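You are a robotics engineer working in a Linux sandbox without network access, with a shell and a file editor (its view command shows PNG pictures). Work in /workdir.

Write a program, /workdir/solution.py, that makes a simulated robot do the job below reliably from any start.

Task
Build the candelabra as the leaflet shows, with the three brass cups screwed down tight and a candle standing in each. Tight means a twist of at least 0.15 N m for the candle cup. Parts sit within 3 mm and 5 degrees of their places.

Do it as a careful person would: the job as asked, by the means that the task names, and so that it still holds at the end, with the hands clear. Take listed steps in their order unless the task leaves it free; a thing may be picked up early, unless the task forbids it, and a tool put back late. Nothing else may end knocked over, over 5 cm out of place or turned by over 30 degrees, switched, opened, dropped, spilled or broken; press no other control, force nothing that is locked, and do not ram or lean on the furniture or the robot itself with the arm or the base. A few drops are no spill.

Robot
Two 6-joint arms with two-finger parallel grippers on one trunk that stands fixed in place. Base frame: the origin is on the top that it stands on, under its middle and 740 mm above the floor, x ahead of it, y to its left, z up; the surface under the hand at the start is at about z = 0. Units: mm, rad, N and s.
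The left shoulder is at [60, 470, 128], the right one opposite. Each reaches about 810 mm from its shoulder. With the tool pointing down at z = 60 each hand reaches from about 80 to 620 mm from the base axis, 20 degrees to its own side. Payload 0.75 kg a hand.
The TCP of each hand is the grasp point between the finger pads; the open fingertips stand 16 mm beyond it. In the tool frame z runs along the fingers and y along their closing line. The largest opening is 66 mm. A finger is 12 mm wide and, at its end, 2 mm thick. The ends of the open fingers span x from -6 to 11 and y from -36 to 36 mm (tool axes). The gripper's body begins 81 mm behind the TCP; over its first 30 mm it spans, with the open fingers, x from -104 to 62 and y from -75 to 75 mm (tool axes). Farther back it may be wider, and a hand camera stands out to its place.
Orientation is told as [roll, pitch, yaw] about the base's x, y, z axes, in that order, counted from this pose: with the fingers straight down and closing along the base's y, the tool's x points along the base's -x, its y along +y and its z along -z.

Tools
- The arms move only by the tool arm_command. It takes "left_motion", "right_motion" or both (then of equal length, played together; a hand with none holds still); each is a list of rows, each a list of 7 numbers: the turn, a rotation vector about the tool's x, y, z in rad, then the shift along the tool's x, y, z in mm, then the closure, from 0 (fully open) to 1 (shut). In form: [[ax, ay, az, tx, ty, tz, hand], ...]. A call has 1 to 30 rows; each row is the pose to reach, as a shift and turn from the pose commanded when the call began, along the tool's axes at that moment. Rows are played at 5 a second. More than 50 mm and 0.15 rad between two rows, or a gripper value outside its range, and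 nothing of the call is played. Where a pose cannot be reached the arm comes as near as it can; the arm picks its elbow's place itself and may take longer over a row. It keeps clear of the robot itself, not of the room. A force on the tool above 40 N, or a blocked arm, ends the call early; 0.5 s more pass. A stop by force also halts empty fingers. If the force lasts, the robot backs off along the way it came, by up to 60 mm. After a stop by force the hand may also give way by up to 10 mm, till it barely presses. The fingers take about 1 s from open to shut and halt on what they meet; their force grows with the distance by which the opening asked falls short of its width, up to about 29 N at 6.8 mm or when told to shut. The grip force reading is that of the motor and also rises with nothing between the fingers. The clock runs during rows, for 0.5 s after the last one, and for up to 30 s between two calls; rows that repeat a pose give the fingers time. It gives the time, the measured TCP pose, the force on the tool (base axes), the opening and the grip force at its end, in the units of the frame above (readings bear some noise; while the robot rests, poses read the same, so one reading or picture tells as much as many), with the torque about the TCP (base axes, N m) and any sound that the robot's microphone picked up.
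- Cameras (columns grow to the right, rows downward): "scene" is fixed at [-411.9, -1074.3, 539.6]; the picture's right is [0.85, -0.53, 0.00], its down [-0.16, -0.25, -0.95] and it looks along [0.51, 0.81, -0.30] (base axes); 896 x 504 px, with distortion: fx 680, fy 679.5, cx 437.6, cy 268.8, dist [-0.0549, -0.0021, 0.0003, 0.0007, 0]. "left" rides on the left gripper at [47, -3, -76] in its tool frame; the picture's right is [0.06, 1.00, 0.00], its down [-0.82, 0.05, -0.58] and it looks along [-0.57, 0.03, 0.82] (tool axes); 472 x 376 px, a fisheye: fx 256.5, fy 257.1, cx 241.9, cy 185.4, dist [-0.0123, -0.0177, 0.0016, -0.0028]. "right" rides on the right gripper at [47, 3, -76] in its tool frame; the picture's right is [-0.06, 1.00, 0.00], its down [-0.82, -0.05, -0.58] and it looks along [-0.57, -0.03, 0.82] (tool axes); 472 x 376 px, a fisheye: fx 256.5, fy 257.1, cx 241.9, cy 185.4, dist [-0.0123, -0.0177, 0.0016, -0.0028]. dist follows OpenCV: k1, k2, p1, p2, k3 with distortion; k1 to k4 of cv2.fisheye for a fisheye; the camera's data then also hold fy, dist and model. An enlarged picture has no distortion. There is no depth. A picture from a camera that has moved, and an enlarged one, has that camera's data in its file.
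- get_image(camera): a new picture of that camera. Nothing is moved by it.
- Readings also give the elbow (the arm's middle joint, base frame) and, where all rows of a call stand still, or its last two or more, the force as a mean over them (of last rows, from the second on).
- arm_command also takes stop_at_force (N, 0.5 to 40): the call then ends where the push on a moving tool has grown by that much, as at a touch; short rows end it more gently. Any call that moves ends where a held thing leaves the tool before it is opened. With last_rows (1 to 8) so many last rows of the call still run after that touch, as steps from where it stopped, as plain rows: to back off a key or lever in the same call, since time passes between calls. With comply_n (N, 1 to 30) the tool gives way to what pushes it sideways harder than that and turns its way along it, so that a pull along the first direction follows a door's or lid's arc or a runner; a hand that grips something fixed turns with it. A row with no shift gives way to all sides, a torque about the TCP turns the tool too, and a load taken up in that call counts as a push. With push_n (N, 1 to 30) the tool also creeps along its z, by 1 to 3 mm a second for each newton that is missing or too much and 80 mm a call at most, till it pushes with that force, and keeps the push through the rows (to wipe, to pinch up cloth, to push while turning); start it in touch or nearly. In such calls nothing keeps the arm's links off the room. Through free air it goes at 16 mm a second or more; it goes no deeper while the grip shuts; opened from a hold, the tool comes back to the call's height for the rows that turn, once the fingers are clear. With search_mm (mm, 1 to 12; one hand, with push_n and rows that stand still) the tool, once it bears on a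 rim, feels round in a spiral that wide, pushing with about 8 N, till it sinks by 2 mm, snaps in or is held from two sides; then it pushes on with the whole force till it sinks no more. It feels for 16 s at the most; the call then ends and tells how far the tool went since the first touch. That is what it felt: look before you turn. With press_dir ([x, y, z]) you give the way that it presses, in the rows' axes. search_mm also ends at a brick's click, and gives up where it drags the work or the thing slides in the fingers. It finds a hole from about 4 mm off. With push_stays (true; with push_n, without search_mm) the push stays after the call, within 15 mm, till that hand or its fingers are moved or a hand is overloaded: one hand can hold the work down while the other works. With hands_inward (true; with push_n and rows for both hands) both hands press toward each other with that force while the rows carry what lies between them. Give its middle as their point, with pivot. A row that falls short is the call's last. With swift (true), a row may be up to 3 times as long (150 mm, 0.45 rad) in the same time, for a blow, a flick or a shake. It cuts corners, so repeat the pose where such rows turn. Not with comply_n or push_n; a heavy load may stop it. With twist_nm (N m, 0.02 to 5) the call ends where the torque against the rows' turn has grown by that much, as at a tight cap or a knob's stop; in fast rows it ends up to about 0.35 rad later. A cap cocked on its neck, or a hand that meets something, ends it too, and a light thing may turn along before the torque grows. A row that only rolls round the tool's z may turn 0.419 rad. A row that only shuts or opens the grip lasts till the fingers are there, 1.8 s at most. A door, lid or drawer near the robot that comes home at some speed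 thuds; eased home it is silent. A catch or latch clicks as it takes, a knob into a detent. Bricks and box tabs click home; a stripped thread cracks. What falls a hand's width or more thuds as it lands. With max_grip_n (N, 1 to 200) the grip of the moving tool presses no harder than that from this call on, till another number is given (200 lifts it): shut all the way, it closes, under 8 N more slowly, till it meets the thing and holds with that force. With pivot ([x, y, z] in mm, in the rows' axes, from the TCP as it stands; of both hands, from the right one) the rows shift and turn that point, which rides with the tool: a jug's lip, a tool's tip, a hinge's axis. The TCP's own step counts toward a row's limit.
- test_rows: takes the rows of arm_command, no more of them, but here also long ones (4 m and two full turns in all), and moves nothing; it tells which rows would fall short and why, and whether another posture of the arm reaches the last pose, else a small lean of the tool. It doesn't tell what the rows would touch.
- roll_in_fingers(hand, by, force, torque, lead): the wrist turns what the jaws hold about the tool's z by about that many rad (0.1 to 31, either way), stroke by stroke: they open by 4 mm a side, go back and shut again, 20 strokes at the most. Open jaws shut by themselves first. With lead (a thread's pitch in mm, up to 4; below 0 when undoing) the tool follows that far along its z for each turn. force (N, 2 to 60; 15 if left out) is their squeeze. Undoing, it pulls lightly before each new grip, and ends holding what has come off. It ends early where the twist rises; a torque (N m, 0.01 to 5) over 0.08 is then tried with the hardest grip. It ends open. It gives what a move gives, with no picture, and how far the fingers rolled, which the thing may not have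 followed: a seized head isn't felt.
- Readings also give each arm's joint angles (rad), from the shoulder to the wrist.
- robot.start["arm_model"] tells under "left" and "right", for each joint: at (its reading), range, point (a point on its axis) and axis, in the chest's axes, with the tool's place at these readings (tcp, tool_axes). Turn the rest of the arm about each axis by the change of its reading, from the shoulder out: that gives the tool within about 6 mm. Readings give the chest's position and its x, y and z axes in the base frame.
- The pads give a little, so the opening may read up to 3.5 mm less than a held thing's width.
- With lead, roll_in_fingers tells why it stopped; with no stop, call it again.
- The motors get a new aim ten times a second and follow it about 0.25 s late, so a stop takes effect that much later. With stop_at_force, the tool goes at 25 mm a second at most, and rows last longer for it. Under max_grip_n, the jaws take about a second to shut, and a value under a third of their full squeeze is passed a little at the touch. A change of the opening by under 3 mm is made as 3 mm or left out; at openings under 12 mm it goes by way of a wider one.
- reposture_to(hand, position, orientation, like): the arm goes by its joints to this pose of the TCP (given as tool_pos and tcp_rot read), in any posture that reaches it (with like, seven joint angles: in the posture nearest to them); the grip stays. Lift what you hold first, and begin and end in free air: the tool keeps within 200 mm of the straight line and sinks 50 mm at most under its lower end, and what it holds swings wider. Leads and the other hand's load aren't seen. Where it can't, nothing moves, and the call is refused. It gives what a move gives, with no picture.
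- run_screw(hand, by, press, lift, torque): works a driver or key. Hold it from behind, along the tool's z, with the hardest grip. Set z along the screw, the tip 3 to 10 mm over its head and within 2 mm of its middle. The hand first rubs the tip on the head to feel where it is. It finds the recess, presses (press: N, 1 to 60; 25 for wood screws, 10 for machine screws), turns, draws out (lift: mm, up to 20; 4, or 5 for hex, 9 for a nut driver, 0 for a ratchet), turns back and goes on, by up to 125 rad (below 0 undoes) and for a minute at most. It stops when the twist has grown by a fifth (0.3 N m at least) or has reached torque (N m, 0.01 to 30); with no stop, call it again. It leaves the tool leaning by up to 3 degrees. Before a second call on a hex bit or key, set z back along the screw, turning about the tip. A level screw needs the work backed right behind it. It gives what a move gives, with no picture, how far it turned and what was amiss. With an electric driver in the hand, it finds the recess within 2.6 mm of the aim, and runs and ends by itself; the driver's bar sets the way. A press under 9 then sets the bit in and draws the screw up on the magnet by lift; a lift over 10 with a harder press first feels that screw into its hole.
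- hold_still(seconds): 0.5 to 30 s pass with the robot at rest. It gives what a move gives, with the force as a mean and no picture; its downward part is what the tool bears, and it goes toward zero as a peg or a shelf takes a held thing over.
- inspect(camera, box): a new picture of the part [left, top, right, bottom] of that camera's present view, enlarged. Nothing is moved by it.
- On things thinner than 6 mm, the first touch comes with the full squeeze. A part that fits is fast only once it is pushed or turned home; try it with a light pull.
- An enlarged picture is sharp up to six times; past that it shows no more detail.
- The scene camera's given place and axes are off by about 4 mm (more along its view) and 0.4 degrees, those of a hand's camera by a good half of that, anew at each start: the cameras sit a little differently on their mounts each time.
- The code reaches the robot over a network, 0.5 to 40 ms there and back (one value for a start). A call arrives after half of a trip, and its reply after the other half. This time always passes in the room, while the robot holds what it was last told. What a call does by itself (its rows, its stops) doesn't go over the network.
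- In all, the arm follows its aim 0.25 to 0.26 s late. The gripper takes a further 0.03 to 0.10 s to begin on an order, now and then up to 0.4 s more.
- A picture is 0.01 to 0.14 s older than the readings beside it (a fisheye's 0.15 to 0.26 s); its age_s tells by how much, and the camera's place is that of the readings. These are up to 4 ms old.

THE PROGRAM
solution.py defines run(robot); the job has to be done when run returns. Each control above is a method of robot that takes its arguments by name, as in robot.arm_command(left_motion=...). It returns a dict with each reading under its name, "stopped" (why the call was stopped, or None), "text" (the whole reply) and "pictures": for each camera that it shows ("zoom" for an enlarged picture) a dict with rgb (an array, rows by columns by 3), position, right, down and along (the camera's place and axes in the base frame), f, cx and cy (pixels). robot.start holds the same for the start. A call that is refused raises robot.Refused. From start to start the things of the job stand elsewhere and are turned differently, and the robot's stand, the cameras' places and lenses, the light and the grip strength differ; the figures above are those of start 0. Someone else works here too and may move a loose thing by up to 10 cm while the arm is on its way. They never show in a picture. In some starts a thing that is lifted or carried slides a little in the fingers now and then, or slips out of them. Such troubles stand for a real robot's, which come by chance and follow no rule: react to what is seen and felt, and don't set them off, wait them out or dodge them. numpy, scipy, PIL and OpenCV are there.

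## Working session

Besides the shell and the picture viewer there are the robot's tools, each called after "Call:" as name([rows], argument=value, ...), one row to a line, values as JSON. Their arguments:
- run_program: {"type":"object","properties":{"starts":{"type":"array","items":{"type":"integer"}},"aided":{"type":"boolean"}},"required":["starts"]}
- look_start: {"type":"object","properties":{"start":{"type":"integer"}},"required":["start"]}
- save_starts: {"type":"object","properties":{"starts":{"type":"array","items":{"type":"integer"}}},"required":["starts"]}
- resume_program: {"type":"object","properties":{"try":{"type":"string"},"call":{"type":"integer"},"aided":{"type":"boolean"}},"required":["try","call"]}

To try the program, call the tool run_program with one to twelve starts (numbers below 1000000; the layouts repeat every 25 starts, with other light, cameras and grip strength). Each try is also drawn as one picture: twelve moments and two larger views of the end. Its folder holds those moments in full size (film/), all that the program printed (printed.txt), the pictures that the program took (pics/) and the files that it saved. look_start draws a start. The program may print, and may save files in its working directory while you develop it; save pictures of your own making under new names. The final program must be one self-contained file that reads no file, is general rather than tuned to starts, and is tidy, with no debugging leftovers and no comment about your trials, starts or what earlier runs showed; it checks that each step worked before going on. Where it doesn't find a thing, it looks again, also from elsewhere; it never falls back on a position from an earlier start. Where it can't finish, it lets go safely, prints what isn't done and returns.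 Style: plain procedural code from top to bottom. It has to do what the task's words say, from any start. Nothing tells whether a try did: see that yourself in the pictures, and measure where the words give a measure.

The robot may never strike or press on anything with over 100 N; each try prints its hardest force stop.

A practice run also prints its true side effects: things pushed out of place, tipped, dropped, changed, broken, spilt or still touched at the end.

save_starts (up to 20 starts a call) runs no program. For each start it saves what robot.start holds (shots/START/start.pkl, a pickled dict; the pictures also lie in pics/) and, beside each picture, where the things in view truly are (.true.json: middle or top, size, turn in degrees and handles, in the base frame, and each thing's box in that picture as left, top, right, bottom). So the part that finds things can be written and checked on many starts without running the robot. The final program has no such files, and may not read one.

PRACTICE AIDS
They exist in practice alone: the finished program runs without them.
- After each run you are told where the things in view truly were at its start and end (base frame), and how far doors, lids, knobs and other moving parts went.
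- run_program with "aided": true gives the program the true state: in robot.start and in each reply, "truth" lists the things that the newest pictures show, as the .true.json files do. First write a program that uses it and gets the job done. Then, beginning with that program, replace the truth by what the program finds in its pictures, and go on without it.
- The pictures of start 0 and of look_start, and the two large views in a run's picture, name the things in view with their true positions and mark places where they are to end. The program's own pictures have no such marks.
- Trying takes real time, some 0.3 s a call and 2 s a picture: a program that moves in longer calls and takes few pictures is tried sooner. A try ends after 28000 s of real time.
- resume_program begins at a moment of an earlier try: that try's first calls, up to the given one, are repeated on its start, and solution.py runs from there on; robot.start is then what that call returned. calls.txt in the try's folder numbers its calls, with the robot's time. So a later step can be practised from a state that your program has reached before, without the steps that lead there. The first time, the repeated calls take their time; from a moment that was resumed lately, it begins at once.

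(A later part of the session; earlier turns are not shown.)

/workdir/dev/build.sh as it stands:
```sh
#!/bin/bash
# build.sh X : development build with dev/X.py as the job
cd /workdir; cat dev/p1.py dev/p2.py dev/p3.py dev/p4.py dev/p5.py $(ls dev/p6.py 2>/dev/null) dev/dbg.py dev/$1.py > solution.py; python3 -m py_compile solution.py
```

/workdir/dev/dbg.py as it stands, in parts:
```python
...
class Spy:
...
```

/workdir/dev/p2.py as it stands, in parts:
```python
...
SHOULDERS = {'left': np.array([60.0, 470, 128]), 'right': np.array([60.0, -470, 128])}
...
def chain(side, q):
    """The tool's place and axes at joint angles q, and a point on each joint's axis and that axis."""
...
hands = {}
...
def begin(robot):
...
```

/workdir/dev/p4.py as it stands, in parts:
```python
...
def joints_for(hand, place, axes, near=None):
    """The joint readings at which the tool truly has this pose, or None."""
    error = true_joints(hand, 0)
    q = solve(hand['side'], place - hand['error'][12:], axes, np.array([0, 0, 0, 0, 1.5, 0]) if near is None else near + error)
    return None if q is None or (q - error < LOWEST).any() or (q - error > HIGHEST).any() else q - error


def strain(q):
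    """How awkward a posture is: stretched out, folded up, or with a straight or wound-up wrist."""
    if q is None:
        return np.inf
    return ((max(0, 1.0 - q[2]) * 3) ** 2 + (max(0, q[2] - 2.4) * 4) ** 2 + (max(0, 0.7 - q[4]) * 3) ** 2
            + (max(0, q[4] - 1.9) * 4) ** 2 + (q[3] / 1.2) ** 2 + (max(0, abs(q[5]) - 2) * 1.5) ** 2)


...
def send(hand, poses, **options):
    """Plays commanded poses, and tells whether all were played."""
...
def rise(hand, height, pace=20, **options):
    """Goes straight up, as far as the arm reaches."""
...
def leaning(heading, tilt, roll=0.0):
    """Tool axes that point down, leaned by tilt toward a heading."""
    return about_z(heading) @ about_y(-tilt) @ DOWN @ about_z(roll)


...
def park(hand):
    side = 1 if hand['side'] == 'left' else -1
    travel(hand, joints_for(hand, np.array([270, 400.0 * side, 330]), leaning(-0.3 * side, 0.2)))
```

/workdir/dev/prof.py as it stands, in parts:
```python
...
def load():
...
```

```bash
cd /workdir; wc runs/012_start10/log.txt; cut -c1-190 runs/012_start10/log.txt | tail -150
```

```text
  235  4163 23457 runs/012_start10/log.txt
[95]  see#54 r candle NO err[  9.1 -24.8  -6.4] true[415.0, -285.0, 78.0] tilt0 yaw180.0
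[95]  see#55 r stem ok q0.70 s1 sh0.7 mv[-0.1  0.4 -0.8][ 0.2 -1.   0.9] d233 err[  9.4 -14.8   1.7] true[245.0, -250.0, 50.0] tilt0 yaw180.0
[104]  see#56 r arm ok q0.85 s1 sh1.0 mv[-0.7 -3.1 -2. ][ 0.1 -0.1 -0.1] d235 err[  6.2 -19.3   3.2] true[320.0, -310.0, 42.0] tilt0 yaw-90.0
[104]  see#57 r collar ok q0.96 s0 sh1.0 mv[0.1 0.1 0.1][-0.   0.1 -0.1] d284 err[  7.2 -16.1   4.1] true[252.0, -307.0, 19.0] tilt0 yaw171.0
[104]  see#58 r candle ok q0.86 s1 sh1.0 mv[0.4 0.5 0.5][ 0.  -0.1  0.3] d236 err[  8.7 -25.7   3.9] true[415.0, -285.0, 78.0] tilt0 yaw180.0
[104]  see#59 r candle ok q0.88 s1 sh1.0 mv[-0.1  0.1  0.7][-0.1  0.  -0.1] d222 err[  5.1 -25.1   4. ] true[415.0, -345.0, 78.0] tilt0 yaw180.0
[104]  see#60 r candle ok q0.94 s1 sh1.0 mv[ 0.8  1.  -0.4][-0.   0.2 -0.3] d244 err[  8.9 -24.6  -5.6] true[415.0, -285.0, 78.0] tilt0 yaw180.0
[104]  see#61 r stem ok q0.64 s0 sh1.0 mv[-0.1  0.  -0.1][ 0.1  0.7 -1.2] d278 err[  9.  -14.9   3.1] true[245.0, -250.0, 50.0] tilt0 yaw180.0
[108]  see#62 r arm ok q0.79 s1 sh1.0 mv[ 0.6 -0.7 -0.7][-0.   0.1  0.2] d236 err[  5.7 -19.    3.9] true[320.0, -310.0, 42.0] tilt0 yaw-90.0
[108]  see#63 r collar ok q0.97 s0 sh1.0 mv[ 0.   0.1 -0.1][-0.  -1.1  1.2] d274 err[  6.4 -15.2   3.7] true[252.0, -307.0, 19.0] tilt0 yaw171.0
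[108]  see#64 r candle ok q0.90 s0 sh0.4 mv[ 0.   0.3 -0.1][-0.  0.  0.] d255 err[  7.5 -23.8   4. ] true[415.0, -285.0, 78.0] tilt0 yaw180.0
[108]  see#65 r candle ok q0.91 s1 sh0.9 mv[-0.2 -0.1  0.6][-0.1  0.   0. ] d232 err[  4.4 -23.9   4.1] true[415.0, -345.0, 78.0] tilt0 yaw180.0
[108]  see#66 r candle ok q0.90 s0 sh0.6 mv[0.  0.1 0.1][-0.   0.1 -0.1] d262 err[  7.2 -23.   -4.6] true[415.0, -285.0, 78.0] tilt0 yaw180.0
[108]  see#67 r stem ok q0.62 s0 sh0.7 mv[-0.2  0.1 -0.4][ 0.1  0.  -0.1] d277 err[  7.9 -14.4   3.2] true[245.0, -250.0, 50.0] tilt0 yaw180.0
[113]  see#68 r foot ok q0.84 s6 sh0.8 mv[-19.   -9.6 -22.7][-0.2 -1.9  1.2] d270 err[0.1 3.4 0. ] true[262.0, 40.0, 83.0] tilt0 yaw-93.0
[118]  see#69 r foot ok q0.85 s1 sh1.0 mv[ 1.6  0.7 -2. ][-0.   0.2  0. ] d277 err[-0.3 -0.2  0. ] true[262.0, 40.0, 83.0] tilt0 yaw-93.0
[118] grip stem cost 2.9 34.37746770784939
[124]  see#70 r stem ok q0.73 s2 sh1.0 mv[-0.4 -0.3 -2.1][-0.   0.3  0.1] d141 err[-0.8  0.8 -1.2] true[245.0, -250.0, 50.0] tilt0 yaw180.0
[126]    home [ 0.2 -0.5  0.9] [-0.2  0.1  0.1]
[126]  see#71 r stem ok q0.79 s1 sh1.0 mv[-0.4 -0.2 -0.4][-0.1  0.1 -0.1] d111 err[-1.8  0.4 -1.4] true[245.0, -250.0, 50.0] tilt0 yaw180.0
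[128]    home [-1.7  0.4 -0.4] [-0.3  0.1  0.1]
[129]    home [ 1.  -0.3 -0.8] [-0.   0.2 -0. ]
[129]  see#72 r stem ok q0.72 s2 sh1.0 mv[ 0.   0.7 -0.6][ 0.   0.2 -0. ] d84 err[-1.9  0.3 -1.5] true[245.0, -250.0, 50.0] tilt0 yaw180.0
[130]    home [-1.8 -0.6  0.1] [-0.5 -0.2  0. ]
[131]    home [1.5 0.9 0. ] [0.6 0.4 0.2]
[132]    home [-1.3  0.3  1. ] [ 0.2 -0.5 -0.6]
[134] gap 50.9 20.9
[134]  see#73 r stem ok q0.73 s0 sh0.9 mv[-0.3  0.  -0.5][-0.2  0.   0. ] d87 err[-1.5  0.4 -1.6] true[245.0, -250.0, 50.0] tilt0 yaw180.0
[134] hold [-0.2  0.   1.2] [-0.1  0.4  0. ]
[136]  see#74 r stem ok q0.70 s0 sh0.8 mv[ 0.  -0.  -0.4][-0.7 -0.  -0.1] d87 err[-1.5  0.4 -0.6] true[244.0, -250.0, 77.0] tilt1 yaw-180.0
[136] hold [-0.3  0.   1.1] [-0.  -0.3 -0. ]
[141]  see#75 r foot ok q0.76 s0 sh0.5 mv[-0.  -0.5  0. ][-0.  -0.  -0.1] d261 err[-0.1 -0.2  0. ] true[262.0, 40.0, 83.0] tilt0 yaw-93.0
[141]  see#76 r stem ok q0.65 s0 sh0.9 mv[-0.1 -0.  -0.1][-0.1  0.1  0.2] d87 err[-0.6 -1.2  0.9] true[266.0, 41.0, 228.0] tilt1 yaw-126.0
[143]  see#77 r foot ok q0.80 s0 sh0.5 mv[0.1 0.2 0.4][-0. -0. -0.] d245 err[-0.1 -0.2  0. ] true[262.0, 40.0, 83.0] tilt0 yaw-93.0
[143]  see#78 r stem ok q0.61 s0 sh0.9 mv[-0.  0.  0.][0. 0. 0.] d87 err[-0.7 -1.4  1.1] true[261.0, 44.0, 211.0] tilt1 yaw-125.0
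[145]   offset [  2.7   0.  133. ] [-0.1  0. ] sd [0.5 0.4 0.8] [4.7, 16.1, 1.5]
[146]   offset [ -3.6  -0.5 135.2] [0.1 0.3] sd [0.6 0.4 0.8] [1.0, 3.5, -4.5]
[147]   offset [  2.2   0.6 138.5] [ 0.2 -0.8] sd [0.6 0.5 0.9] [-2.4, -6.1, -4.2]
[149]   offset [ -1.8  -0.3 138.1] [-0.6  0.2] sd [0.6 0.5 0.9] [2.2, 5.2, 2.9]
[150]   offset [  0.9  -0.1 136.9] [ 0.5 -0.5] sd [0.7 0.5 0.9] [-1.7, -3.1, -1.0]
[150]  see#79 r foot ok q0.82 s0 sh0.4 mv[-0.1 -0.3 -0.1][ 0. -0. -0.] d242 err[-0.1 -0.2  0. ] true[262.0, 40.0, 83.0] tilt0 yaw-93.0
[150]  see#80 r stem ok q0.61 s0 sh0.9 mv[-0.  -0.  -0.1][0.1 0.  0. ] d87 err[-0.8 -1.6  0.5] true[264.0, 41.0, 208.0] tilt1 yaw-126.0
[150]   offset [  0.9  -0.2 137. ] [ 0.6 -0.5] sd [0.4 0.3 0.6] [-1.7, -3.1, -1.0]
[152]   offset [ -1.3  -0.7 123.9] [ 0.1 -0.2] sd [0.5 0.4 0.8] [0.5, 1.4, 2.5]
[152]  see#81 r foot ok q0.80 s0 sh0.4 mv[ 0.1 -0.1  0.1][0. 0. 0.] d230 err[-0.1 -0.2  0. ] true[262.0, 40.0, 83.0] tilt0 yaw-93.0
[152]  see#82 r stem ok q0.63 s0 sh0.9 mv[-0.   0.  -0.2][-0.1 -0.   0.1] d87 err[-1.3 -1.1  0.9] true[262.0, 40.0, 194.0] tilt1 yaw-125.0
[152]   offset [ -1.3  -0.9 123.4] [ 0.  -0.3] sd [0.4 0.4 0.6] [0.5, 1.4, 2.5]
[155]   offset [-0.5 -1.  95.4] [-0.1 -0.3] sd [0.6 0.5 0.8] [0.1, 0.5, 3.3]
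[156]   offset [-0.9 -0.3 63.3] [-0.1  0.2] sd [0.7 0.6 0.9] [1.3, 0.4, 3.1]
[158]   offset [-0.6  0.7 35.7] [ 0.2 -0.6] sd [0.8 0.7 1. ] [-1.0, 2.8, 3.9]
[160]   offset [-1.1  0.6  3.3] [ 0.1 -0.3] sd [0.9 0.8 1.1] [0.0, -2.3, 2.4]
[161]   offset [-0.4  0.4  0.1] [-0.1 -0.2] sd [0.9 0.8 1.1] [1.9, 4.5, 4.9]
[164]  see#83 r foot ok q0.80 s1 sh0.7 mv[ 0.2  0.7 -1. ][ 0.  0. -0.] d161 err[-0.1 -0.1  0. ] true[262.0, 40.0, 83.0] tilt0 yaw-93.0
[164]  see#84 r stem ok q0.67 s1 sh1.0 mv[-0.4 -0.2 -0.8][-0. -0. -0.] d124 err[-0.4  0.6 -0.5] true[262.0, 39.0, 72.0] tilt0 yaw-129.0
[164] placed stem [-0.1 -0.6 -0.2] [ 0. -0.]
[164] grip collar cost 1.8 17.188733853924703
[171]  see#85 r collar ok q0.95 s0 sh1.0 mv[ 0.5  0.2 -0.5][0.1 0.1 0. ] d154 err[-1.4  0.3 -1.2] true[252.0, -307.0, 19.0] tilt0 yaw171.0
[173]    home [ 1.  -0.4  1.2] [ 0.2 -0.5  0.4]
[173]  see#86 r collar ok q0.95 s0 sh1.0 mv[ 0.3  0.1 -0.3][ 0.1  0.2 -0.2] d120 err[-1.3  0.4 -1.1] true[252.0, -307.0, 19.0] tilt0 yaw171.0
[175]    home [-0.6 -0.7 -0.1] [-0.2  0.3  0.3]
[175]  see#87 r collar ok q0.96 s0 sh1.0 mv[ 0.1  0.  -0.5][ 0.1  0.2 -0.2] d94 err[-1.3  0.4 -1. ] true[252.0, -307.0, 19.0] tilt0 yaw171.0
[177]    home [-0.5  0.1 -0.8] [-0.1 -0.  -0.2]
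[178] gap 27.0 20.9
[178]  see#88 r collar ok q0.92 s0 sh1.0 mv[ 0.4 -0.1 -0.1][ 0.1 -0.  -0.2] d94 err[-2.1 -0.4 -0.9] true[253.0, -306.0, 19.0] tilt0 yaw171.0
[178] hold [-0.4 -0.1 -0.7] [ 0.2  0.2 -0.5]
[181]  see#89 r collar ok q0.93 s0 sh1.0 mv[0. 0. 0.][-0. -0. -0.] d94 err[-1.9  0.7 -0.8] true[252.0, -305.0, 48.0] tilt0 yaw171.0
[181] hold [-0.4 -0.  -0.7] [ 0.2  0.1 -0.5]
[187]  see#90 r foot ok q0.80 s1 sh0.7 mv[-0.4  1.3 -0.8][-0.1  0.   0. ] d254 err[-0.5 -0.5  0. ] true[262.0, 40.0, 83.0] tilt0 yaw-93.0
[187]  see#91 r stem NO q0.44 s0 sh1.0 mv[-0.1 -0.2 -0.2][ 0.1  0.  -0. ] d202 err[-0.4 -0.2 -0.7] true[262.0, 39.0, 72.0] tilt0 yaw-129.0
[187]  see#92 r collar ok q0.88 s0 sh1.0 mv[-0. -0.  0.][ 0. -0. -0.] d94 err[-0.2  0.2  0. ] true[261.0, 41.0, 195.0] tilt1 yaw-89.0
[189]  see#93 r foot ok q0.83 s1 sh0.7 mv[ 0.3  0.8 -0.6][ 0. -0. -0.] d235 err[-0.4 -0.6  0. ] true[262.0, 40.0, 83.0] tilt0 yaw-93.0
[189]  see#94 r stem NO q0.47 s0 sh1.0 mv[-0.1 -0.1 -0.2][ 0.1 -0.  -0. ] d184 err[-0.4 -0.  -0.7] true[262.0, 39.0, 72.0] tilt0 yaw-129.0
[189]  see#95 r collar ok q0.87 s0 sh1.0 mv[-0. -0. -0.][-0.  0.  0.] d94 err[-0.4 -0.1 -0.6] true[263.0, 42.0, 177.0] tilt1 yaw-88.0
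[191]   offset [ 0.   0.3 62.7] [-0.1 -0.3] sd [0.5 0.4 0.7] [7.9, 16.7, 4.6]
[191]  see#96 r foot ok q0.83 s0 sh0.6 mv[ 0.1  0.1 -0.4][ 0. -0. -0.] d238 err[-0.4 -0.5  0. ] true[262.0, 40.0, 83.0] tilt0 yaw-93.0
[191]  see#97 r stem NO q0.49 s0 sh1.0 mv[-0.1 -0.3  0. ][0.  0.  0.1] d186 err[-0.4 -0.  -0.7] true[262.0, 39.0, 72.0] tilt0 yaw-129.0
[191]  see#98 r collar ok q0.87 s0 sh1.0 mv[ 0.   0.  -0.1][-0.  0.  0.] d94 err[ 0.5 -0.4 -0.6] true[261.0, 40.0, 179.0] tilt0 yaw-88.0
[191]   offset [-0.1  0.  62.4] [-0.1 -0.3] sd [0.3 0.3 0.5] [7.9, 16.7, 4.6]
[194]   offset [-0.5 -0.8 45.6] [-0.1  0. ] sd [0.5 0.4 0.7] [4.6, 9.3, 2.8]
[194]  see#99 r foot ok q0.78 s0 sh0.6 mv[-0.   0.1 -0.4][ 0. -0. -0.] d222 err[-0.4 -0.5  0. ] true[262.0, 40.0, 83.0] tilt0 yaw-93.0
[194]  see#100 r stem NO q0.50 s0 sh1.0 mv[-0.  -0.  -0.1][-0.   0.1  0. ] d171 err[-0.4 -0.  -0.8] true[262.0, 39.0, 72.0] tilt0 yaw-129.0
[194]  see#101 r collar ok q0.79 s2 sh1.0 mv[0.3 1.5 1.5][ 1.2 -3.4  2.7] d96 err[-1.  -1.9 -0.9] true[262.0, 40.0, 162.0] tilt1 yaw-99.0
[194]   offset [ 0.4  0.2 45.4] [0.8 1.1] sd [0.4 0.4 0.6] [4.6, 9.3, 2.8]
[196]   offset [ 0.  -0.6 26.8] [-0.  -0.5] sd [0.7 0.6 0.9] [7.1, 17.2, 2.7]
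[198]   offset [-0.2 -0.3 12.1] [-0.5 -0.6] sd [0.7 0.6 0.9] [2.1, 2.9, 3.7]
[200]   offset [-0.5 -0.4 -0.1] [ 0.2 -0.2] sd [0.8 0.6 1. ] [-1.1, -2.7, 6.4]
[203]  see#102 r foot ok q0.80 s0 sh0.8 mv[-0.1  0.4 -0.2][-0.1  0.   0. ] d215 err[-0.5 -0.5  0. ] true[262.0, 40.0, 83.0] tilt0 yaw-93.0
[203]  see#103 r stem NO q0.47 s1 sh1.0 mv[ 0.1 -0.2 -0.4][ 0.2  0.  -0. ] d167 err[ 0.6 -0.1 -0.8] true[261.0, 39.0, 72.0] tilt0 yaw-129.0
[203]  see#104 r collar ok q0.94 s0 sh1.0 mv[ 0.2 -0.8  0.1][ 0.1 -0.  -0.1] d131 err[0.7 0.4 0. ] true[261.0, 39.0, 116.0] tilt0 yaw-95.0
[203] placed collar [-0.3 -0.1 -0.7] [0. 0.]
[203] grip arm cost 2.4 17.188733853924703
[211]  see#105 r arm ok q0.77 s0 sh0.7 mv[ 0.1 -0.2 -0.3][ 0.  -0.2  0. ] d149 err[-1.4 -0.2 -1.2] true[320.0, -310.0, 42.0] tilt0 yaw-90.0
[213]    home [-1.5 -1.1  1. ] [ 0.3 -0.3 -0. ]
[213]  see#106 r arm ok q0.73 s0 sh0.7 mv[ 0.1 -0.  -0.2][ 0.  -0.1  0. ] d116 err[-1.4 -0.2 -1.2] true[320.0, -310.0, 42.0] tilt0 yaw-90.0
[216]    home [-0.7  0.3  0.2] [-0.3  0.1  0.2]
[216]  see#107 r arm ok q0.67 s1 sh0.8 mv[-0.2 -0.  -0.5][ 0.   0.1 -0.1] d91 err[-1.3 -0.2 -1.2] true[320.0, -310.0, 42.0] tilt0 yaw-90.0
[217]    home [-0.4  1.4 -0.6] [ 0.4  0.2 -0.2]
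[218]    home [-0.1 -2.   0.4] [-0.7  0.2  0.3]
[220]    home [-0.   2.2  0.1] [ 0.5 -0.2 -0.1]
[221] gap 23.9 21.6
[221]  see#108 r arm NO q0.35 s0 sh0.7 mv[ 1.   0.1 -0.2][ 0.1  0.1 -0.1] d93 err[-2.2 -1.1 -1.1] true[321.0, -309.0, 42.0] tilt0 yaw-83.0
[221] hold [-3.2 -1.2  1.1] [ 0.3 -0.7 -0.4]
[223]  see#109 r arm NO q0.37 s0 sh0.6 mv[ 1.   0.1 -0.1][ 0.2  0.  -0.1] d93 err[-1.7 -0.9 -1.5] true[319.0, -309.0, 70.0] tilt1 yaw-83.0
[223] hold [-3.2 -1.2  1.1] [ 0.3 -0.7 -0.4]
[230]  see#110 r foot ok q0.66 s0 sh0.6 mv[-0.2  0.3  0.4][-0.  -0.1 -0. ] d266 err[-0.3 -0.5  0. ] true[262.0, 40.0, 83.0] tilt0 yaw-93.0
[230]  see#111 r stem NO q0.49 s0 sh1.0 mv[ 0.2 -0.1 -0.5][0.1 0.  0. ] d213 err[ 0.8  0.1 -0.8] true[261.0, 39.0, 72.0] tilt0 yaw-129.0
[230]  see#112 r collar ok q0.93 s0 sh1.0 mv[ 0.1  0.1 -0.6][ 0.  -0.1  0.1] d171 err[ 0.4  0.5 -0.7] true[261.0, 39.0, 116.0] tilt0 yaw-95.0
[230]  see#113 r arm NO q0.35 s0 sh0.6 mv[ 0.9  0.1 -0.3][ 0.1  0.  -0. ] d93 err[ 0.9 -0.6 -0.4] true[259.0, 44.0, 197.0] tilt0 yaw32.0
[233]  see#114 r foot ok q0.75 s0 sh0.6 mv[-0.1  0.6  0. ][ 0. -0. -0.] d241 err[-0.3 -0.4  0. ] true[262.0, 40.0, 83.0] tilt0 yaw-93.0
[233]  see#115 r stem NO q0.42 s0 sh1.0 mv[ 0.1 -0.1 -0.2][0.1 0.1 0. ] d189 err[ 0.8  0.2 -0.8] true[261.0, 39.0, 72.0] tilt0 yaw-129.0
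[233]  see#116 r collar ok q0.79 s0 sh1.0 mv[-0.   0.1  0. ][0. 0. 0.] d148 err[ 0.3  0.4 -0.5] true[261.0, 39.0, 116.0] tilt0 yaw-95.0
[233]  see#117 r arm NO q0.35 s0 sh0.6 mv[ 0.9  0.1 -0.2][ 0.1  0.  -0.1] d93 err[ 1.1 -0.9 -1.1] true[265.0, 39.0, 171.0] tilt1 yaw32.0
[235]   offset [-3.4  0.7 46.2] [0.1 0.3] sd [1.5 1.4 1.5] [7.9, 18.9, 1.9]
[236]   offset [ 4.  -1.2 47.7] [-0.  -0.3] sd [1.5 1.4 1.5] [2.4, 7.6, -4.3]
[237]   offset [-4.3  0.5 49. ] [0.1 0. ] sd [1.5 1.4 1.5] [-1.5, -5.0, -6.8]
[238]   offset [ 4.6 -1.7 48.6] [-0.1 -0.2] sd [1.5 1.4 1.5] [2.2, 6.5, 2.9]
[240]   offset [-4.1  1.  48.7] [-0.2 -0.1] sd [1.6 1.4 1.5] [-1.3, -2.8, -2.9]
[240]  see#118 r foot ok q0.67 s0 sh0.6 mv[ 0.  -0.1 -0.1][ 0. -0. -0.] d244 err[-0.2 -0.3  0. ] true[262.0, 40.0, 83.0] tilt0 yaw-93.0
[240]  see#119 r stem NO q0.48 s0 sh1.0 mv[ 0.  -0.2 -0.3][ 0. -0. -0.] d193 err[ 0.8  0.2 -0.8] true[261.0, 39.0, 72.0] tilt0 yaw-129.0
[240]  see#120 r collar ok q0.95 s0 sh1.0 mv[ 0.  -0.1 -0. ][ 0. -0.  0.] d152 err[ 0.3  0.4 -0.5] true[261.0, 39.0, 116.0] tilt0 yaw-95.0
[240]  see#121 r arm NO q0.35 s0 sh0.6 mv[ 1.   0.1 -0.2][ 0.1  0.1 -0. ] d93 err[ 0.7 -0.3 -0.4] true[257.0, 41.0, 174.0] tilt0 yaw33.0
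[240]   offset [-4.   0.9 48.6] [-0.1 -0. ] sd [1.5 1.3 1.4] [-1.3, -2.8, -2.9]
[243]   offset [ 1.6 -0.8 32.3] [-0.   0.1] sd [1.5 1.4 1.5] [1.7, 6.3, 3.7]
[243]  see#122 r foot ok q0.73 s0 sh0.5 mv[-0.1 -0.1 -0.1][ 0. -0. -0.] d228 err[-0.2 -0.3  0. ] true[262.0, 40.0, 83.0] tilt0 yaw-93.0
[243]  see#123 r stem NO q0.45 s0 sh1.0 mv[ 0.1 -0.2 -0.3][-0.   0.1  0. ] d176 err[ 0.8  0.2 -0.8] true[261.0, 39.0, 72.0] tilt0 yaw-129.0
[243]  see#124 r collar ok q0.83 s0 sh1.0 mv[ 0.   0.  -0.1][0. 0. 0.] d136 err[ 0.3  0.4 -0.5] true[261.0, 39.0, 116.0] tilt0 yaw-95.0
[243]  see#125 r arm NO q0.38 s0 sh0.6 mv[ 0.9  0.2 -0.2][ 0.   0.1 -0. ] d93 err[ 1.4 -0.3 -1.1] true[262.0, 39.0, 158.0] tilt1 yaw32.0
[243]   offset [ 1.7 -1.  31.9] [0.1 0.1] sd [1.6 1.6 1.7] [1.7, 6.3, 3.7]
[245]   offset [ 0.9 -0.7  4.2] [-0.2 -0.2] sd [1.7 1.6 1.8] [2.5, 5.4, 2.2]
[246]   offset [ 0.4 -0.5  0.6] [-0.  -0.3] sd [1.7 1.6 1.8] [0.5, 2.8, 2.5]
[250]  see#126 r foot ok q0.77 s0 sh0.7 mv[ 0.1  0.5 -0.6][-0.1  0.   0. ] d241 err[-0.2 -0.3  0. ] true[262.0, 40.0, 83.0] tilt0 yaw-93.0
[250]  see#127 r stem NO q0.43 s0 sh1.0 mv[-0.   0.1 -0.7][ 0.   0.4 -0.4] d190 err[ 0.6 -0.1 -0.8] true[261.0, 39.0, 72.0] tilt0 yaw-129.0
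[250]  see#128 r collar ok q0.73 s0 sh1.0 mv[-0.1  0.   0. ][0. 0. 0.] d151 err[ 0.1  0.1 -0.6] true[261.0, 39.0, 116.0] tilt0 yaw-95.0
[250]  see#129 r arm NO q0.43 s0 sh0.7 mv[ 0.2 -0.7  0.3][ 0.   0.5 -0.5] d133 err[ 0.6 -0.6  0. ] true[261.0, 40.0, 125.0] tilt0 yaw32.0
[250] placed arm [0. 0. 0.] [ 0. -0.]
left offsets [-24.    2.6  -4.9  66.2   9.6 -20.1] [ 0.8 -2.1 -1.9] cam [-0.9 -1.3  0.7] bias [-13.9  -8.   16.1  11.2 -21.1 -16.7]
right offsets [ 26.6   4.4  -5.3 -98.5  11.8 -57.9] [-1.   5.6 -3. ] cam [-3.7  1.   4.5] bias [ 14.1 -12.5  22.  -12.4 -21.3  11.4]
foot [261.7  39.4   0. ] [-0.  0.]
pan [247.4 265.5  11.9] [-0. -0.]
pan [248.4 435.1  11. ] [-0.  0.]
pan [274.2 343.4  11.5] [0. 0.]
cup [331.7 349.9  12. ] [ 0.  -0.1]
cup [330.5 265.2  13.8] [ 0. -0.]
cup [332.1 434.5  12. ] [0. 0.]
arm [261.6  39.4 123. ] [-0. -0.]
collar [261.1  39.1 108.4] [0.  0.1]
candle [ 414.8 -285.3    6.8] [ 0.  -0.1]
candle [ 414.5 -345.7    6.9] [ 0.  -0.1]
candle [ 414.7 -285.1   -1.6] [ 0.1 -0.1]
stem [261.6  38.9  33.7] [-0. -0.]
```

View /workdir/start0/pics/000_scene.png

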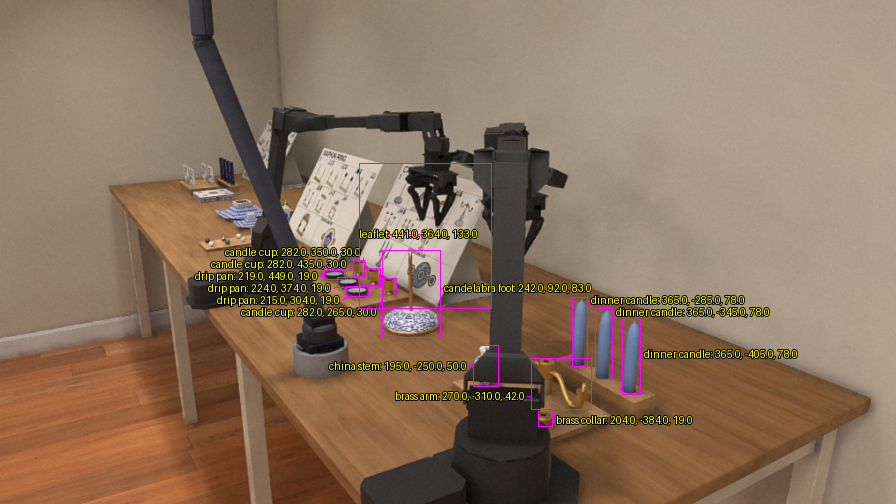

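```bash
cd /workdir; cat > dev/an4.py <<'E'
import pickle,sys,numpy as np
np.set_printoptions(precision=1,suppress=True,linewidth=220,floatmode='fixed',sign=' ')
d=pickle.load(open(sys.argv[1],'rb'))
prev={}
for side,t,goal,cmd,way,reached,touch,n in d['follow']:
    if side in prev and side==sys.argv[2]:
        pc,pr=prev[side]
        f=lambda v:' '.join(f'{x:5.0f}' if abs(x)>99 else f'{x:5.1f}' for x in v*1e3)
        print(f'{t:4.0f}{"T" if touch else " "}{n} dq',f(reached-pr),'| e',f(cmd-reached),'| miss',f(reached-goal))
    prev[side]=cmd,reached
E
python3 dev/an4.py runs/012_start10/dev.pkl right
```

```text
   8 0 dq  -576  -805   854  -5.4  -279  -876 | e  10.2 -21.3  26.9  -8.0 -20.7  12.4 | miss -16.2 -10.0  18.1   2.0 -19.1 -19.4
  83 0 dq  1027  10.7  -123  -154   268  1133 | e   6.6  -7.9  18.9  -2.5 -20.1  12.3 | miss  15.5   2.7  -9.0  -5.4  11.4  14.1
  90 0 dq  -466   211  -157   135  -108  -196 | e   6.2  -9.7  14.5  -2.1 -22.2  13.8 | miss -11.6   1.8   4.4  11.5  -9.9 -15.5
  95 0 dq  -293   101   399   120  -397   597 | e   2.2  -3.6  21.8  -3.3 -19.7   9.2 | miss   4.0  -6.1   9.6   1.2  -2.6  18.6
 104 0 dq  -128   3.2 -12.4   1.5  19.0 -2957 | e  -0.8 -14.3   8.9  -0.9 -20.3  -0.5 | miss   3.1   3.5  -4.0  -2.4  12.7  -4.3
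 108 0 dq  -176  -125   148   136  -103   327 | e  -0.5 -18.8  23.0   1.0 -25.8   4.0 | miss  -0.3  -0.8   2.9  -1.8  -6.6   9.6
 113 0 dq   783   663  -794  68.0 -20.0   379 | e   2.1 -10.9  17.8   6.2 -25.6  -8.3 | miss   9.4   8.2 -11.7  -5.3  -0.2  12.3
 118 0 dq   348  -157   300  -559  -204  1665 | e   3.9 -27.5  20.3  -8.8 -21.9  17.9 | miss  -1.7   0.6  14.4   3.1  -3.6 -26.2
 124 0 dq -35.0  -391   852  -315 -57.3  1084 | e   1.4   2.0   6.5  -7.3 -13.4  19.1 | miss  -9.6 -29.5  13.9  -1.6  -8.6  -1.3
 126 0 dq -60.2  84.2  37.9 -53.4  -111  25.2 | e   3.5  21.0   7.5 -10.0 -16.7  27.8 | miss  -2.0  -2.9  -1.0   2.7   3.3  -8.7
 128 0 dq -54.2  70.8  31.3 -63.3  -100  46.1 | e  -2.6  18.3   9.5 -15.0 -22.0  30.0 | miss   6.0   2.7  -2.0   5.0   5.3  -2.2
 129 0 dq -12.0  -0.3   1.5  -4.1  -9.8  -2.0 | e   3.3  -0.0   9.9 -16.0 -17.5  25.1 | miss  -5.9   2.4  -0.4   1.0  -4.5  -4.3
 130 0 dq  15.9  -3.7   2.4  -2.9  14.4   7.6 | e   4.9  -1.8   1.5 -10.3 -16.9  20.6 | miss  10.4   1.8   0.6  -1.0  11.4   6.3
 131 0 dq -21.3  -6.2   0.1   4.1 -26.6 -18.0 | e   3.8   2.6   1.3 -14.1 -13.7  27.8 | miss -10.9  -4.5   0.7   3.1 -15.2 -11.7
 132 0 dq  20.7   4.1  -0.9  -6.8  24.8  33.3 | e   5.9  19.1   2.2 -12.2 -11.3  20.2 | miss   9.9  -0.4  -0.2  -3.8   9.6  21.6
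 136 1 dq   0.6 -70.8 -44.2  63.7  89.6  -120 | e  -0.3  -5.9  -4.6  -6.6 -12.4  12.9 | miss   0.2   9.0  -2.5   6.3   1.1  -6.7
 141 1 dq  14.0   444 -1132   377    99 -1282 | e  -2.3  -3.0   1.4  -5.7 -18.6  10.0 | miss  -3.8  13.1  -6.0  -0.9   6.3   2.9
 143 1 dq   7.4   1.6  55.4  -7.3 -59.2  20.7 | e   6.7 -30.1  25.3 -21.1 -29.9  22.2 | miss   3.1  11.2  -6.9   3.5  -0.8   1.8
 145 1 dq  -6.8  -4.5  33.9 -14.4 -30.3  14.2 | e  -1.5 -35.1  22.3 -16.8 -23.5  17.4 | miss  -3.9   5.0   3.0  -4.4  -6.4   4.8
 146 1 dq   9.9  -7.2   1.1   6.2   9.6 -10.1 | e   4.5 -32.9   1.3  -6.6 -14.7   8.7 | miss   6.0  -2.2   4.1   1.8   3.2  -5.3
 147 1 dq -11.4  -0.9  -5.2   1.2  -9.3  10.9 | e  -2.2 -13.8   2.4 -13.8 -20.7  17.1 | miss  -5.3  -3.1  -1.1   3.0  -6.0   5.6
 149 1 dq  12.8  -1.0   2.3 -14.0   9.9  -7.2 | e   2.3  -9.7   8.6  -7.7 -12.5   4.6 | miss   7.5  -4.1   1.2 -11.0   3.8  -1.6
 150 1 dq -12.9   1.6  -0.7  20.6  -7.4   1.7 | e  -4.2  -7.2  11.5  -5.3 -20.9  10.0 | miss  -5.5  -2.5   0.5   9.6  -3.6   0.1
 152T1 dq   7.4   0.9  43.6 -19.9 -37.3  20.9 | e   6.1  -1.8  13.9 -17.5 -19.4  16.2 | miss   1.7  -5.4   5.5   0.2  -1.6   2.5
 155 1 dq  -1.0  14.6  75.2 -26.9 -83.8  42.8 | e  -4.8   1.1  12.3 -14.1 -18.0  14.3 | miss   1.1  -8.3   7.0  -3.2  -3.0   4.3
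 156 1 dq   1.5  33.0  57.2 -30.5 -73.9  44.6 | e  -0.4   0.6  13.2 -11.5 -22.7  13.4 | miss   2.7   0.5  -0.8  -2.6   4.7   0.9
 158 1 dq  -5.3  25.1  60.1 -25.9 -93.2  42.9 | e  -2.4   7.3   8.0 -21.1 -11.8  23.4 | miss  -2.5  -6.7   5.2   9.6 -10.8 -10.0
 160 1 dq   6.4  47.8  40.1 -65.3 -63.3  92.4 | e   4.5   6.0   6.6 -11.9 -11.1   2.2 | miss   4.0   1.3   1.4  -9.2  -0.7  21.2
 161T1 dq  -3.2   3.2   6.8  -0.4 -14.1 -12.0 | e  -8.3   9.6   5.4  -5.5  -9.4  -8.7 | miss   0.8  -3.6   1.2   0.0  -1.7  -3.1
 164 0 dq  31.2  -100  40.2  37.7  93.0 -53.7 | e   3.1 -21.9  12.7 -13.3 -15.6  16.8 | miss   1.4  11.9  -6.1  13.5  16.5 -28.6
 171 0 dq  -338  -554   653   161   378  1091 | e  -1.2  -2.4  15.8  -3.7 -15.6  14.2 | miss  -7.7 -19.5  -3.1  -9.7   0.0  16.6
 173 0 dq -29.9  72.3  68.1 -23.8  -130  -5.5 | e  -0.4  21.4  11.8  -8.7 -22.9  12.4 | miss  -0.8  -7.8   4.0  -7.0  -4.8  -1.6
 175 0 dq -32.6  73.6  41.2 -23.0  -105  10.3 | e   0.5  21.4  11.2 -11.7 -26.0  23.7 | miss  -0.9  -0.1   0.6   3.0   3.1  -9.6
 177 0 dq   3.9   2.4   0.4  -4.6  -4.1  14.2 | e   3.0  11.0   2.6 -10.1 -25.4  16.5 | miss   2.7   3.1   0.7  -1.6  -0.6   7.2
 181 1 dq   1.9 -74.5 -46.7  37.8   110 -64.4 | e   3.8   0.8  -4.2  -5.2 -12.0  17.7 | miss   2.7   4.6  -1.5   7.1  -1.4 -15.2
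 187 1 dq   276   621 -1373   274   397 -1659 | e  -3.5  -0.4   1.0   1.4 -16.5  -3.7 | miss   4.0  17.2  -5.2  -6.6   4.5  21.4
 189 1 dq  -4.1  -0.8  63.7   2.6 -64.1 -15.0 | e  -4.6 -41.1  31.7   4.4 -33.6  -6.1 | miss   1.1  24.7 -13.8  -3.0   5.1   2.4
 191 1 dq  -0.6 -28.3  40.8   2.7 -33.2  -2.1 | e   1.7 -38.5  31.9  -2.9 -31.8   2.1 | miss   0.2  -2.6  -0.2  -0.0  -1.8  -1.0
 194T1 dq   1.1  -1.0  57.9  -2.9 -51.9   1.8 | e   0.6 -18.8  17.7   1.1 -20.9  -0.1 | miss   1.1  -3.6  14.2  -2.1 -10.9  -2.2
 196 1 dq  -8.0 -27.8   116  17.8  -123 -68.6 | e  -2.8 -29.6  18.1   1.2 -17.9  -2.4 | miss  -1.8  -8.9  13.8   3.3 -13.9  -3.6
 198 1 dq   4.7   6.3  40.9 -13.0 -49.8  16.7 | e   6.3   0.8  19.2  -1.2 -21.5   0.1 | miss   2.9 -14.4  -1.1  -7.9   3.6   8.9
 200T1 dq  -5.2  14.0  16.1  15.5 -20.0 -22.6 | e  -3.5   4.9  17.0   2.7 -21.5   0.9 | miss  -2.3  -4.2   2.2   8.1   0.0 -14.8
 203 0 dq   8.8 -53.8 -28.2   8.9   112  -8.8 | e   0.3 -31.3   4.7   1.9 -21.7  -0.7 | miss   6.0  16.0  -2.5   2.0  12.3  -5.5
 211 0 dq  -442  -463   741  -253  81.9  1760 | e   1.7 -15.2  20.0  -9.1 -19.7  18.5 | miss -13.4 -16.1   1.7   7.9 -14.0 -18.4
 213 0 dq -15.2  45.5  75.2 -23.5  -100  29.5 | e   1.0  12.0  10.9  -8.5 -16.0  16.2 | miss   0.7 -11.2   9.0  -0.6  -3.7   2.2
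 216 0 dq -23.0  56.9  40.3 -19.2 -88.4   8.8 | e  -2.6  10.7  12.5  -7.1 -21.3  13.8 | miss   3.6   1.3  -1.6  -1.4   5.3  -0.1
 217 0 dq  -4.1  -0.5   0.5  10.8  -8.4  -2.6 | e  -1.5  -6.6   4.0  -4.2 -17.9   9.7 | miss  -1.2   1.4  -1.2   9.1  -3.4  -2.0
 218 0 dq   0.9   0.1  -0.3 -15.5  13.9  -3.1 | e   3.6  -8.1   4.3  -9.9 -16.3   9.9 | miss  -0.3   1.5  -1.5  -6.3  10.5  -5.1
 220 0 dq   2.9  -2.9   1.2  10.4 -16.9   9.0 | e   1.6  -6.8   2.8  -2.0 -21.9   9.9 | miss   2.6  -1.4  -0.2   4.1  -6.4   3.9
 223 1 dq  -1.2 -46.0 -54.6  31.8   107 -55.6 | e   5.3 -15.7  -1.8  -9.7 -17.1  14.1 | miss  -0.8   9.0  -2.6   7.7   7.2 -18.1
 230 1 dq   494   512 -1166   222   285 -1630 | e   1.2 -12.3  13.6   0.6 -31.5  -8.2 | miss   9.3  12.6 -15.4 -10.3   2.4  22.3
 233 1 dq -16.8  -8.6    99   6.2 -73.9 -24.4 | e  -3.7 -41.3  21.5   3.0 -25.8  -1.7 | miss  -7.1  13.0   9.1  -2.4  -5.7  -6.5
 235 1 dq  14.0 -13.5  19.3  -0.3 -17.9  12.2 | e   1.0 -42.9  21.9  -1.3 -29.7   8.4 | miss   7.3   1.6  -0.5  -2.3   3.9   3.9
 236 1 dq -15.4  -4.6   4.1   3.3  -9.8  -3.3 | e  -2.9 -39.8   9.4   2.0 -23.8   4.7 | miss  -8.1  -3.0   3.6   1.0  -5.9   0.6
 237 1 dq  16.1  -0.1  -5.2  -1.3  11.8   2.3 | e   1.2 -20.7   6.6  -2.6 -17.7  -0.9 | miss   8.0  -3.1  -1.7  -0.4   5.9   2.9
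 238 1 dq -16.5   0.6   1.2  -1.2  -6.5  -1.8 | e  -2.4 -18.2  24.2  -2.8 -29.1   3.2 | miss  -8.5  -2.5  -0.5  -1.6  -0.6   1.1
 240 1 dq  17.6  -1.5   2.2  -1.8   1.0   1.1 | e   0.5 -14.2  13.5  -2.2 -24.1   0.2 | miss   9.2  -4.0   1.6  -3.4   0.4   2.3
 243T1 dq -12.3   2.8  49.8   3.0 -48.7  -5.8 | e  -8.2 -14.5  19.1  -5.9 -24.9   6.7 | miss  -3.4   0.3   5.0   0.4  -4.2  -6.9
 245 1 dq   2.5  -0.2  95.4  -5.5   -99  14.7 | e   1.4  -9.8  16.7  -7.1 -22.3   7.7 | miss  -0.9  -4.4   7.5  -2.8  -6.8   0.7
 246T1 dq  -0.8   0.3  11.6   4.1 -13.2  -1.7 | e  -3.9  -3.6  12.7   3.2 -19.5   2.4 | miss  -1.7  -6.2   3.9   1.7  -2.8  -2.3
 250 0 dq   6.2 -49.1 -58.8   0.8   115  -1.1 | e   1.8 -32.8   8.7  -1.0 -19.8   1.8 | miss  -0.4   7.0  -9.0  -1.0   9.5   0.4
 255 0 dq  -945  -935   544  82.0   445  -289 | e   8.1 -20.5  30.5  -6.4 -15.3   4.4 | miss -18.3 -12.4  -4.8  11.3  -4.5 -10.7
```

```bash
cd /workdir; cat > dev/x2.py <<'E'


def run(robot):
    begin(Spy(robot))
    hand = hands['right']
    rng = np.random.default_rng(1)
    rise(hand, 110)
    park(hand)
    recs = []
    def go(q0, q1, n, hold=0):
        send(hand, [chain('right', q0 + (q1 - q0) * (k + 1) / n)[:2] for k in range(n)] + [chain('right', q1)[:2]] * hold)
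        return q1 - hand['joints']
    cur = hand['joints'].copy()
    q = cur.copy(); q[0] = -1.0
    go(cur, q, 16); cur = q
    while len(recs) < 26:
        r, z, tilt = rng.uniform(180, 680), rng.uniform(70, 300), rng.uniform(0, 0.8)
        q = joints_for(hand, SHOULDERS['right'] * [1, 1, 0] + [r * np.cos(-1.0), r * np.sin(-1.0), z], leaning(-1.0 + rng.uniform(-1, 1), tilt, rng.uniform(-1, 1)))
        if strain(q) > 2.5:
            continue
        if min(chain('right', cur + (q - cur) * s)[0][2] for s in np.linspace(0, 1, 10)) < 65:
            continue
        e0 = go(cur, q, int(4 + np.abs(q - cur).max() / 0.05 + np.linalg.norm(chain('right', q)[0] - chain('right', cur)[0]) / 60))
        d = np.array([0.03, -0.05, 0.04, 0.03, -0.03, 0.03]) * rng.choice([-1, 1], 6) ** np.array([1, 0, 1, 1, 1, 1])
        e1 = go(q, q + d, 8)
        e2 = go(q + d, q, 8)
        e3 = go(q, q + d, 3)
        e4 = go(q + d, q, 3)
        e5 = go(q, q, 2)
        cur = q
        recs.append((q, d, e0, e1, e2, e3, e4, e5))
    pickle.dump(recs, open('fr.pkl', 'wb'))
E
bash dev/build.sh x2
```

```text
(no output)
```

Call:
run_program(starts=[2,10,22], aided=true)

```text
start 2: the program ran to its end; ended at 413 s after 192 calls; force stops 0; side effects: none; picture: runs/013_start2/film.png
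truly, at the start (base frame, mm): candelabra foot middle [281.0, 79.0, 83.0], turned -75.0 degrees; china stem middle [245.0, -250.0, 50.0], turned 180.0 degrees; brass collar middle [267.0, -345.0, 19.0], turned -164.0 degrees; brass arm middle [320.0, -310.0, 42.0], turned -90.0 degrees; drip pan middle [248.0, 435.0, 19.0], turned 180.0 degrees; dinner candle middle [415.0, -285.0, 78.0], turned 180.0 degrees; drip pan middle [248.0, 350.0, 19.0], turned 180.0 degrees; dinner candle middle [415.0, -345.0, 78.0], turned 180.0 degrees; drip pan middle [275.0, 271.0, 19.0], turned -178.0 degrees; dinner candle middle [415.0, -405.0, 78.0], turned 180.0 degrees; candle cup middle [332.0, 435.0, 30.0], turned 180.0 degrees; candle cup middle [332.0, 350.0, 30.0], turned 180.0 degrees; candle cup middle [332.0, 265.0, 30.0], turned 180.0 degrees; leaflet middle [662.0, 374.0, 133.0], turned -89.0 degrees
truly, at the end (base frame, mm): candelabra foot middle [281.0, 79.0, 83.0], turned -75.0 degrees; china stem middle [245.0, -250.0, 50.0], turned 180.0 degrees; brass collar middle [267.0, -345.0, 19.0], turned -164.0 degrees; brass arm middle [320.0, -310.0, 42.0], turned -90.0 degrees; drip pan middle [248.0, 435.0, 19.0], turned 180.0 degrees; dinner candle middle [415.0, -285.0, 78.0], turned 180.0 degrees; drip pan middle [248.0, 350.0, 19.0], turned 180.0 degrees; dinner candle middle [415.0, -345.0, 78.0], turned 180.0 degrees; drip pan middle [275.0, 271.0, 19.0], turned -178.0 degrees; dinner candle middle [415.0, -405.0, 78.0], turned 180.0 degrees; candle cup middle [332.0, 435.0, 30.0], turned 180.0 degrees; candle cup middle [332.0, 350.0, 30.0], turned 180.0 degrees; candle cup middle [332.0, 265.0, 30.0], turned 180.0 degrees; leaflet middle [662.0, 374.0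, 133.0], turned -89.0 degrees

start 10: the program ran to its end; ended at 417 s after 192 calls; force stops 0; side effects: none; picture: runs/013_start10/film.png
truly, at the start (base frame, mm): candelabra foot middle [300.0, 95.0, 83.0], turned -95.0 degrees; china stem middle [245.0, -250.0, 50.0], turned 180.0 degrees; brass collar middle [252.0, -307.0, 19.0], turned 171.0 degrees; brass arm middle [320.0, -310.0, 42.0], turned -90.0 degrees; drip pan middle [248.0, 435.0, 19.0], turned 180.0 degrees; dinner candle middle [415.0, -285.0, 78.0], turned 180.0 degrees; drip pan middle [275.0, 343.0, 19.0], turned -178.0 degrees; dinner candle middle [415.0, -345.0, 78.0], turned 180.0 degrees; drip pan middle [248.0, 265.0, 19.0], turned 180.0 degrees; dinner candle middle [415.0, -405.0, 78.0], turned 180.0 degrees; candle cup middle [332.0, 435.0, 30.0], turned 180.0 degrees; candle cup middle [332.0, 350.0, 30.0], turned 180.0 degrees; candle cup middle [332.0, 265.0, 30.0], turned 180.0 degrees; leaflet middle [647.0, 382.0, 133.0], turned -90.0 degrees
truly, at the end (base frame, mm): candelabra foot middle [300.0, 95.0, 83.0], turned -95.0 degrees; china stem middle [245.0, -250.0, 50.0], turned 180.0 degrees; brass arm middle [320.0, -310.0, 42.0], turned -90.0 degrees; drip pan middle [248.0, 435.0, 19.0], turned 180.0 degrees; dinner candle middle [415.0, -285.0, 78.0], turned 180.0 degrees; drip pan middle [275.0, 343.0, 19.0], turned -178.0 degrees; dinner candle middle [415.0, -345.0, 78.0], turned 180.0 degrees; drip pan middle [248.0, 265.0, 19.0], turned 180.0 degrees; dinner candle middle [415.0, -405.0, 78.0], turned 180.0 degrees; candle cup middle [332.0, 435.0, 30.0], turned 180.0 degrees; candle cup middle [332.0, 350.0, 30.0], turned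 180.0 degrees; candle cup middle [332.0, 265.0, 30.0], turned 180.0 degrees; leaflet middle [647.0, 382.0, 133.0], turned -90.0 degrees

start 22: the program ran to its end; ended at 415 s after 192 calls; force stops 0; side effects: none; picture: runs/013_start22/film.png
truly, at the start (base frame, mm): candelabra foot middle [225.0, 110.0, 83.0], turned -69.0 degrees; china stem middle [245.0, -250.0, 50.0], turned 180.0 degrees; brass collar middle [274.0, -376.0, 19.0], turned 162.0 degrees; brass arm middle [320.0, -310.0, 42.0], turned -90.0 degrees; drip pan middle [248.0, 435.0, 19.0], turned 180.0 degrees; dinner candle middle [415.0, -285.0, 78.0], turned 180.0 degrees; drip pan middle [248.0, 350.0, 19.0], turned 173.0 degrees; dinner candle middle [415.0, -345.0, 78.0], turned 180.0 degrees; drip pan middle [248.0, 265.0, 19.0], turned 180.0 degrees; dinner candle middle [415.0, -405.0, 78.0], turned 180.0 degrees; candle cup middle [332.0, 435.0, 30.0], turned 180.0 degrees; candle cup middle [332.0, 350.0, 30.0], turned 180.0 degrees; candle cup middle [332.0, 265.0, 30.0], turned 180.0 degrees; leaflet middle [599.0, 296.0, 133.0], turned -76.0 degrees
truly, at the end (base frame, mm): candelabra foot middle [225.0, 110.0, 83.0], turned -69.0 degrees; china stem middle [245.0, -250.0, 50.0], turned 180.0 degrees; brass collar middle [274.0, -376.0, 19.0], turned 162.0 degrees; brass arm middle [320.0, -310.0, 42.0], turned -90.0 degrees; drip pan middle [248.0, 435.0, 19.0], turned 180.0 degrees; dinner candle middle [415.0, -285.0, 78.0], turned 180.0 degrees; drip pan middle [248.0, 350.0, 19.0], turned 173.0 degrees; dinner candle middle [415.0, -345.0, 78.0], turned 180.0 degrees; drip pan middle [248.0, 265.0, 19.0], turned 180.0 degrees;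 dinner candle middle [415.0, -405.0, 78.0], turned 180.0 degrees; candle cup middle [332.0, 435.0, 30.0], turned 180.0 degrees; candle cup middle [332.0, 350.0, 30.0], turned 180.0 degrees; candle cup middle [332.0, 265.0, 30.0], turned 180.0 degrees; leaflet middle [599.0, 296.0, 133.0], turned -76.0 degrees
```

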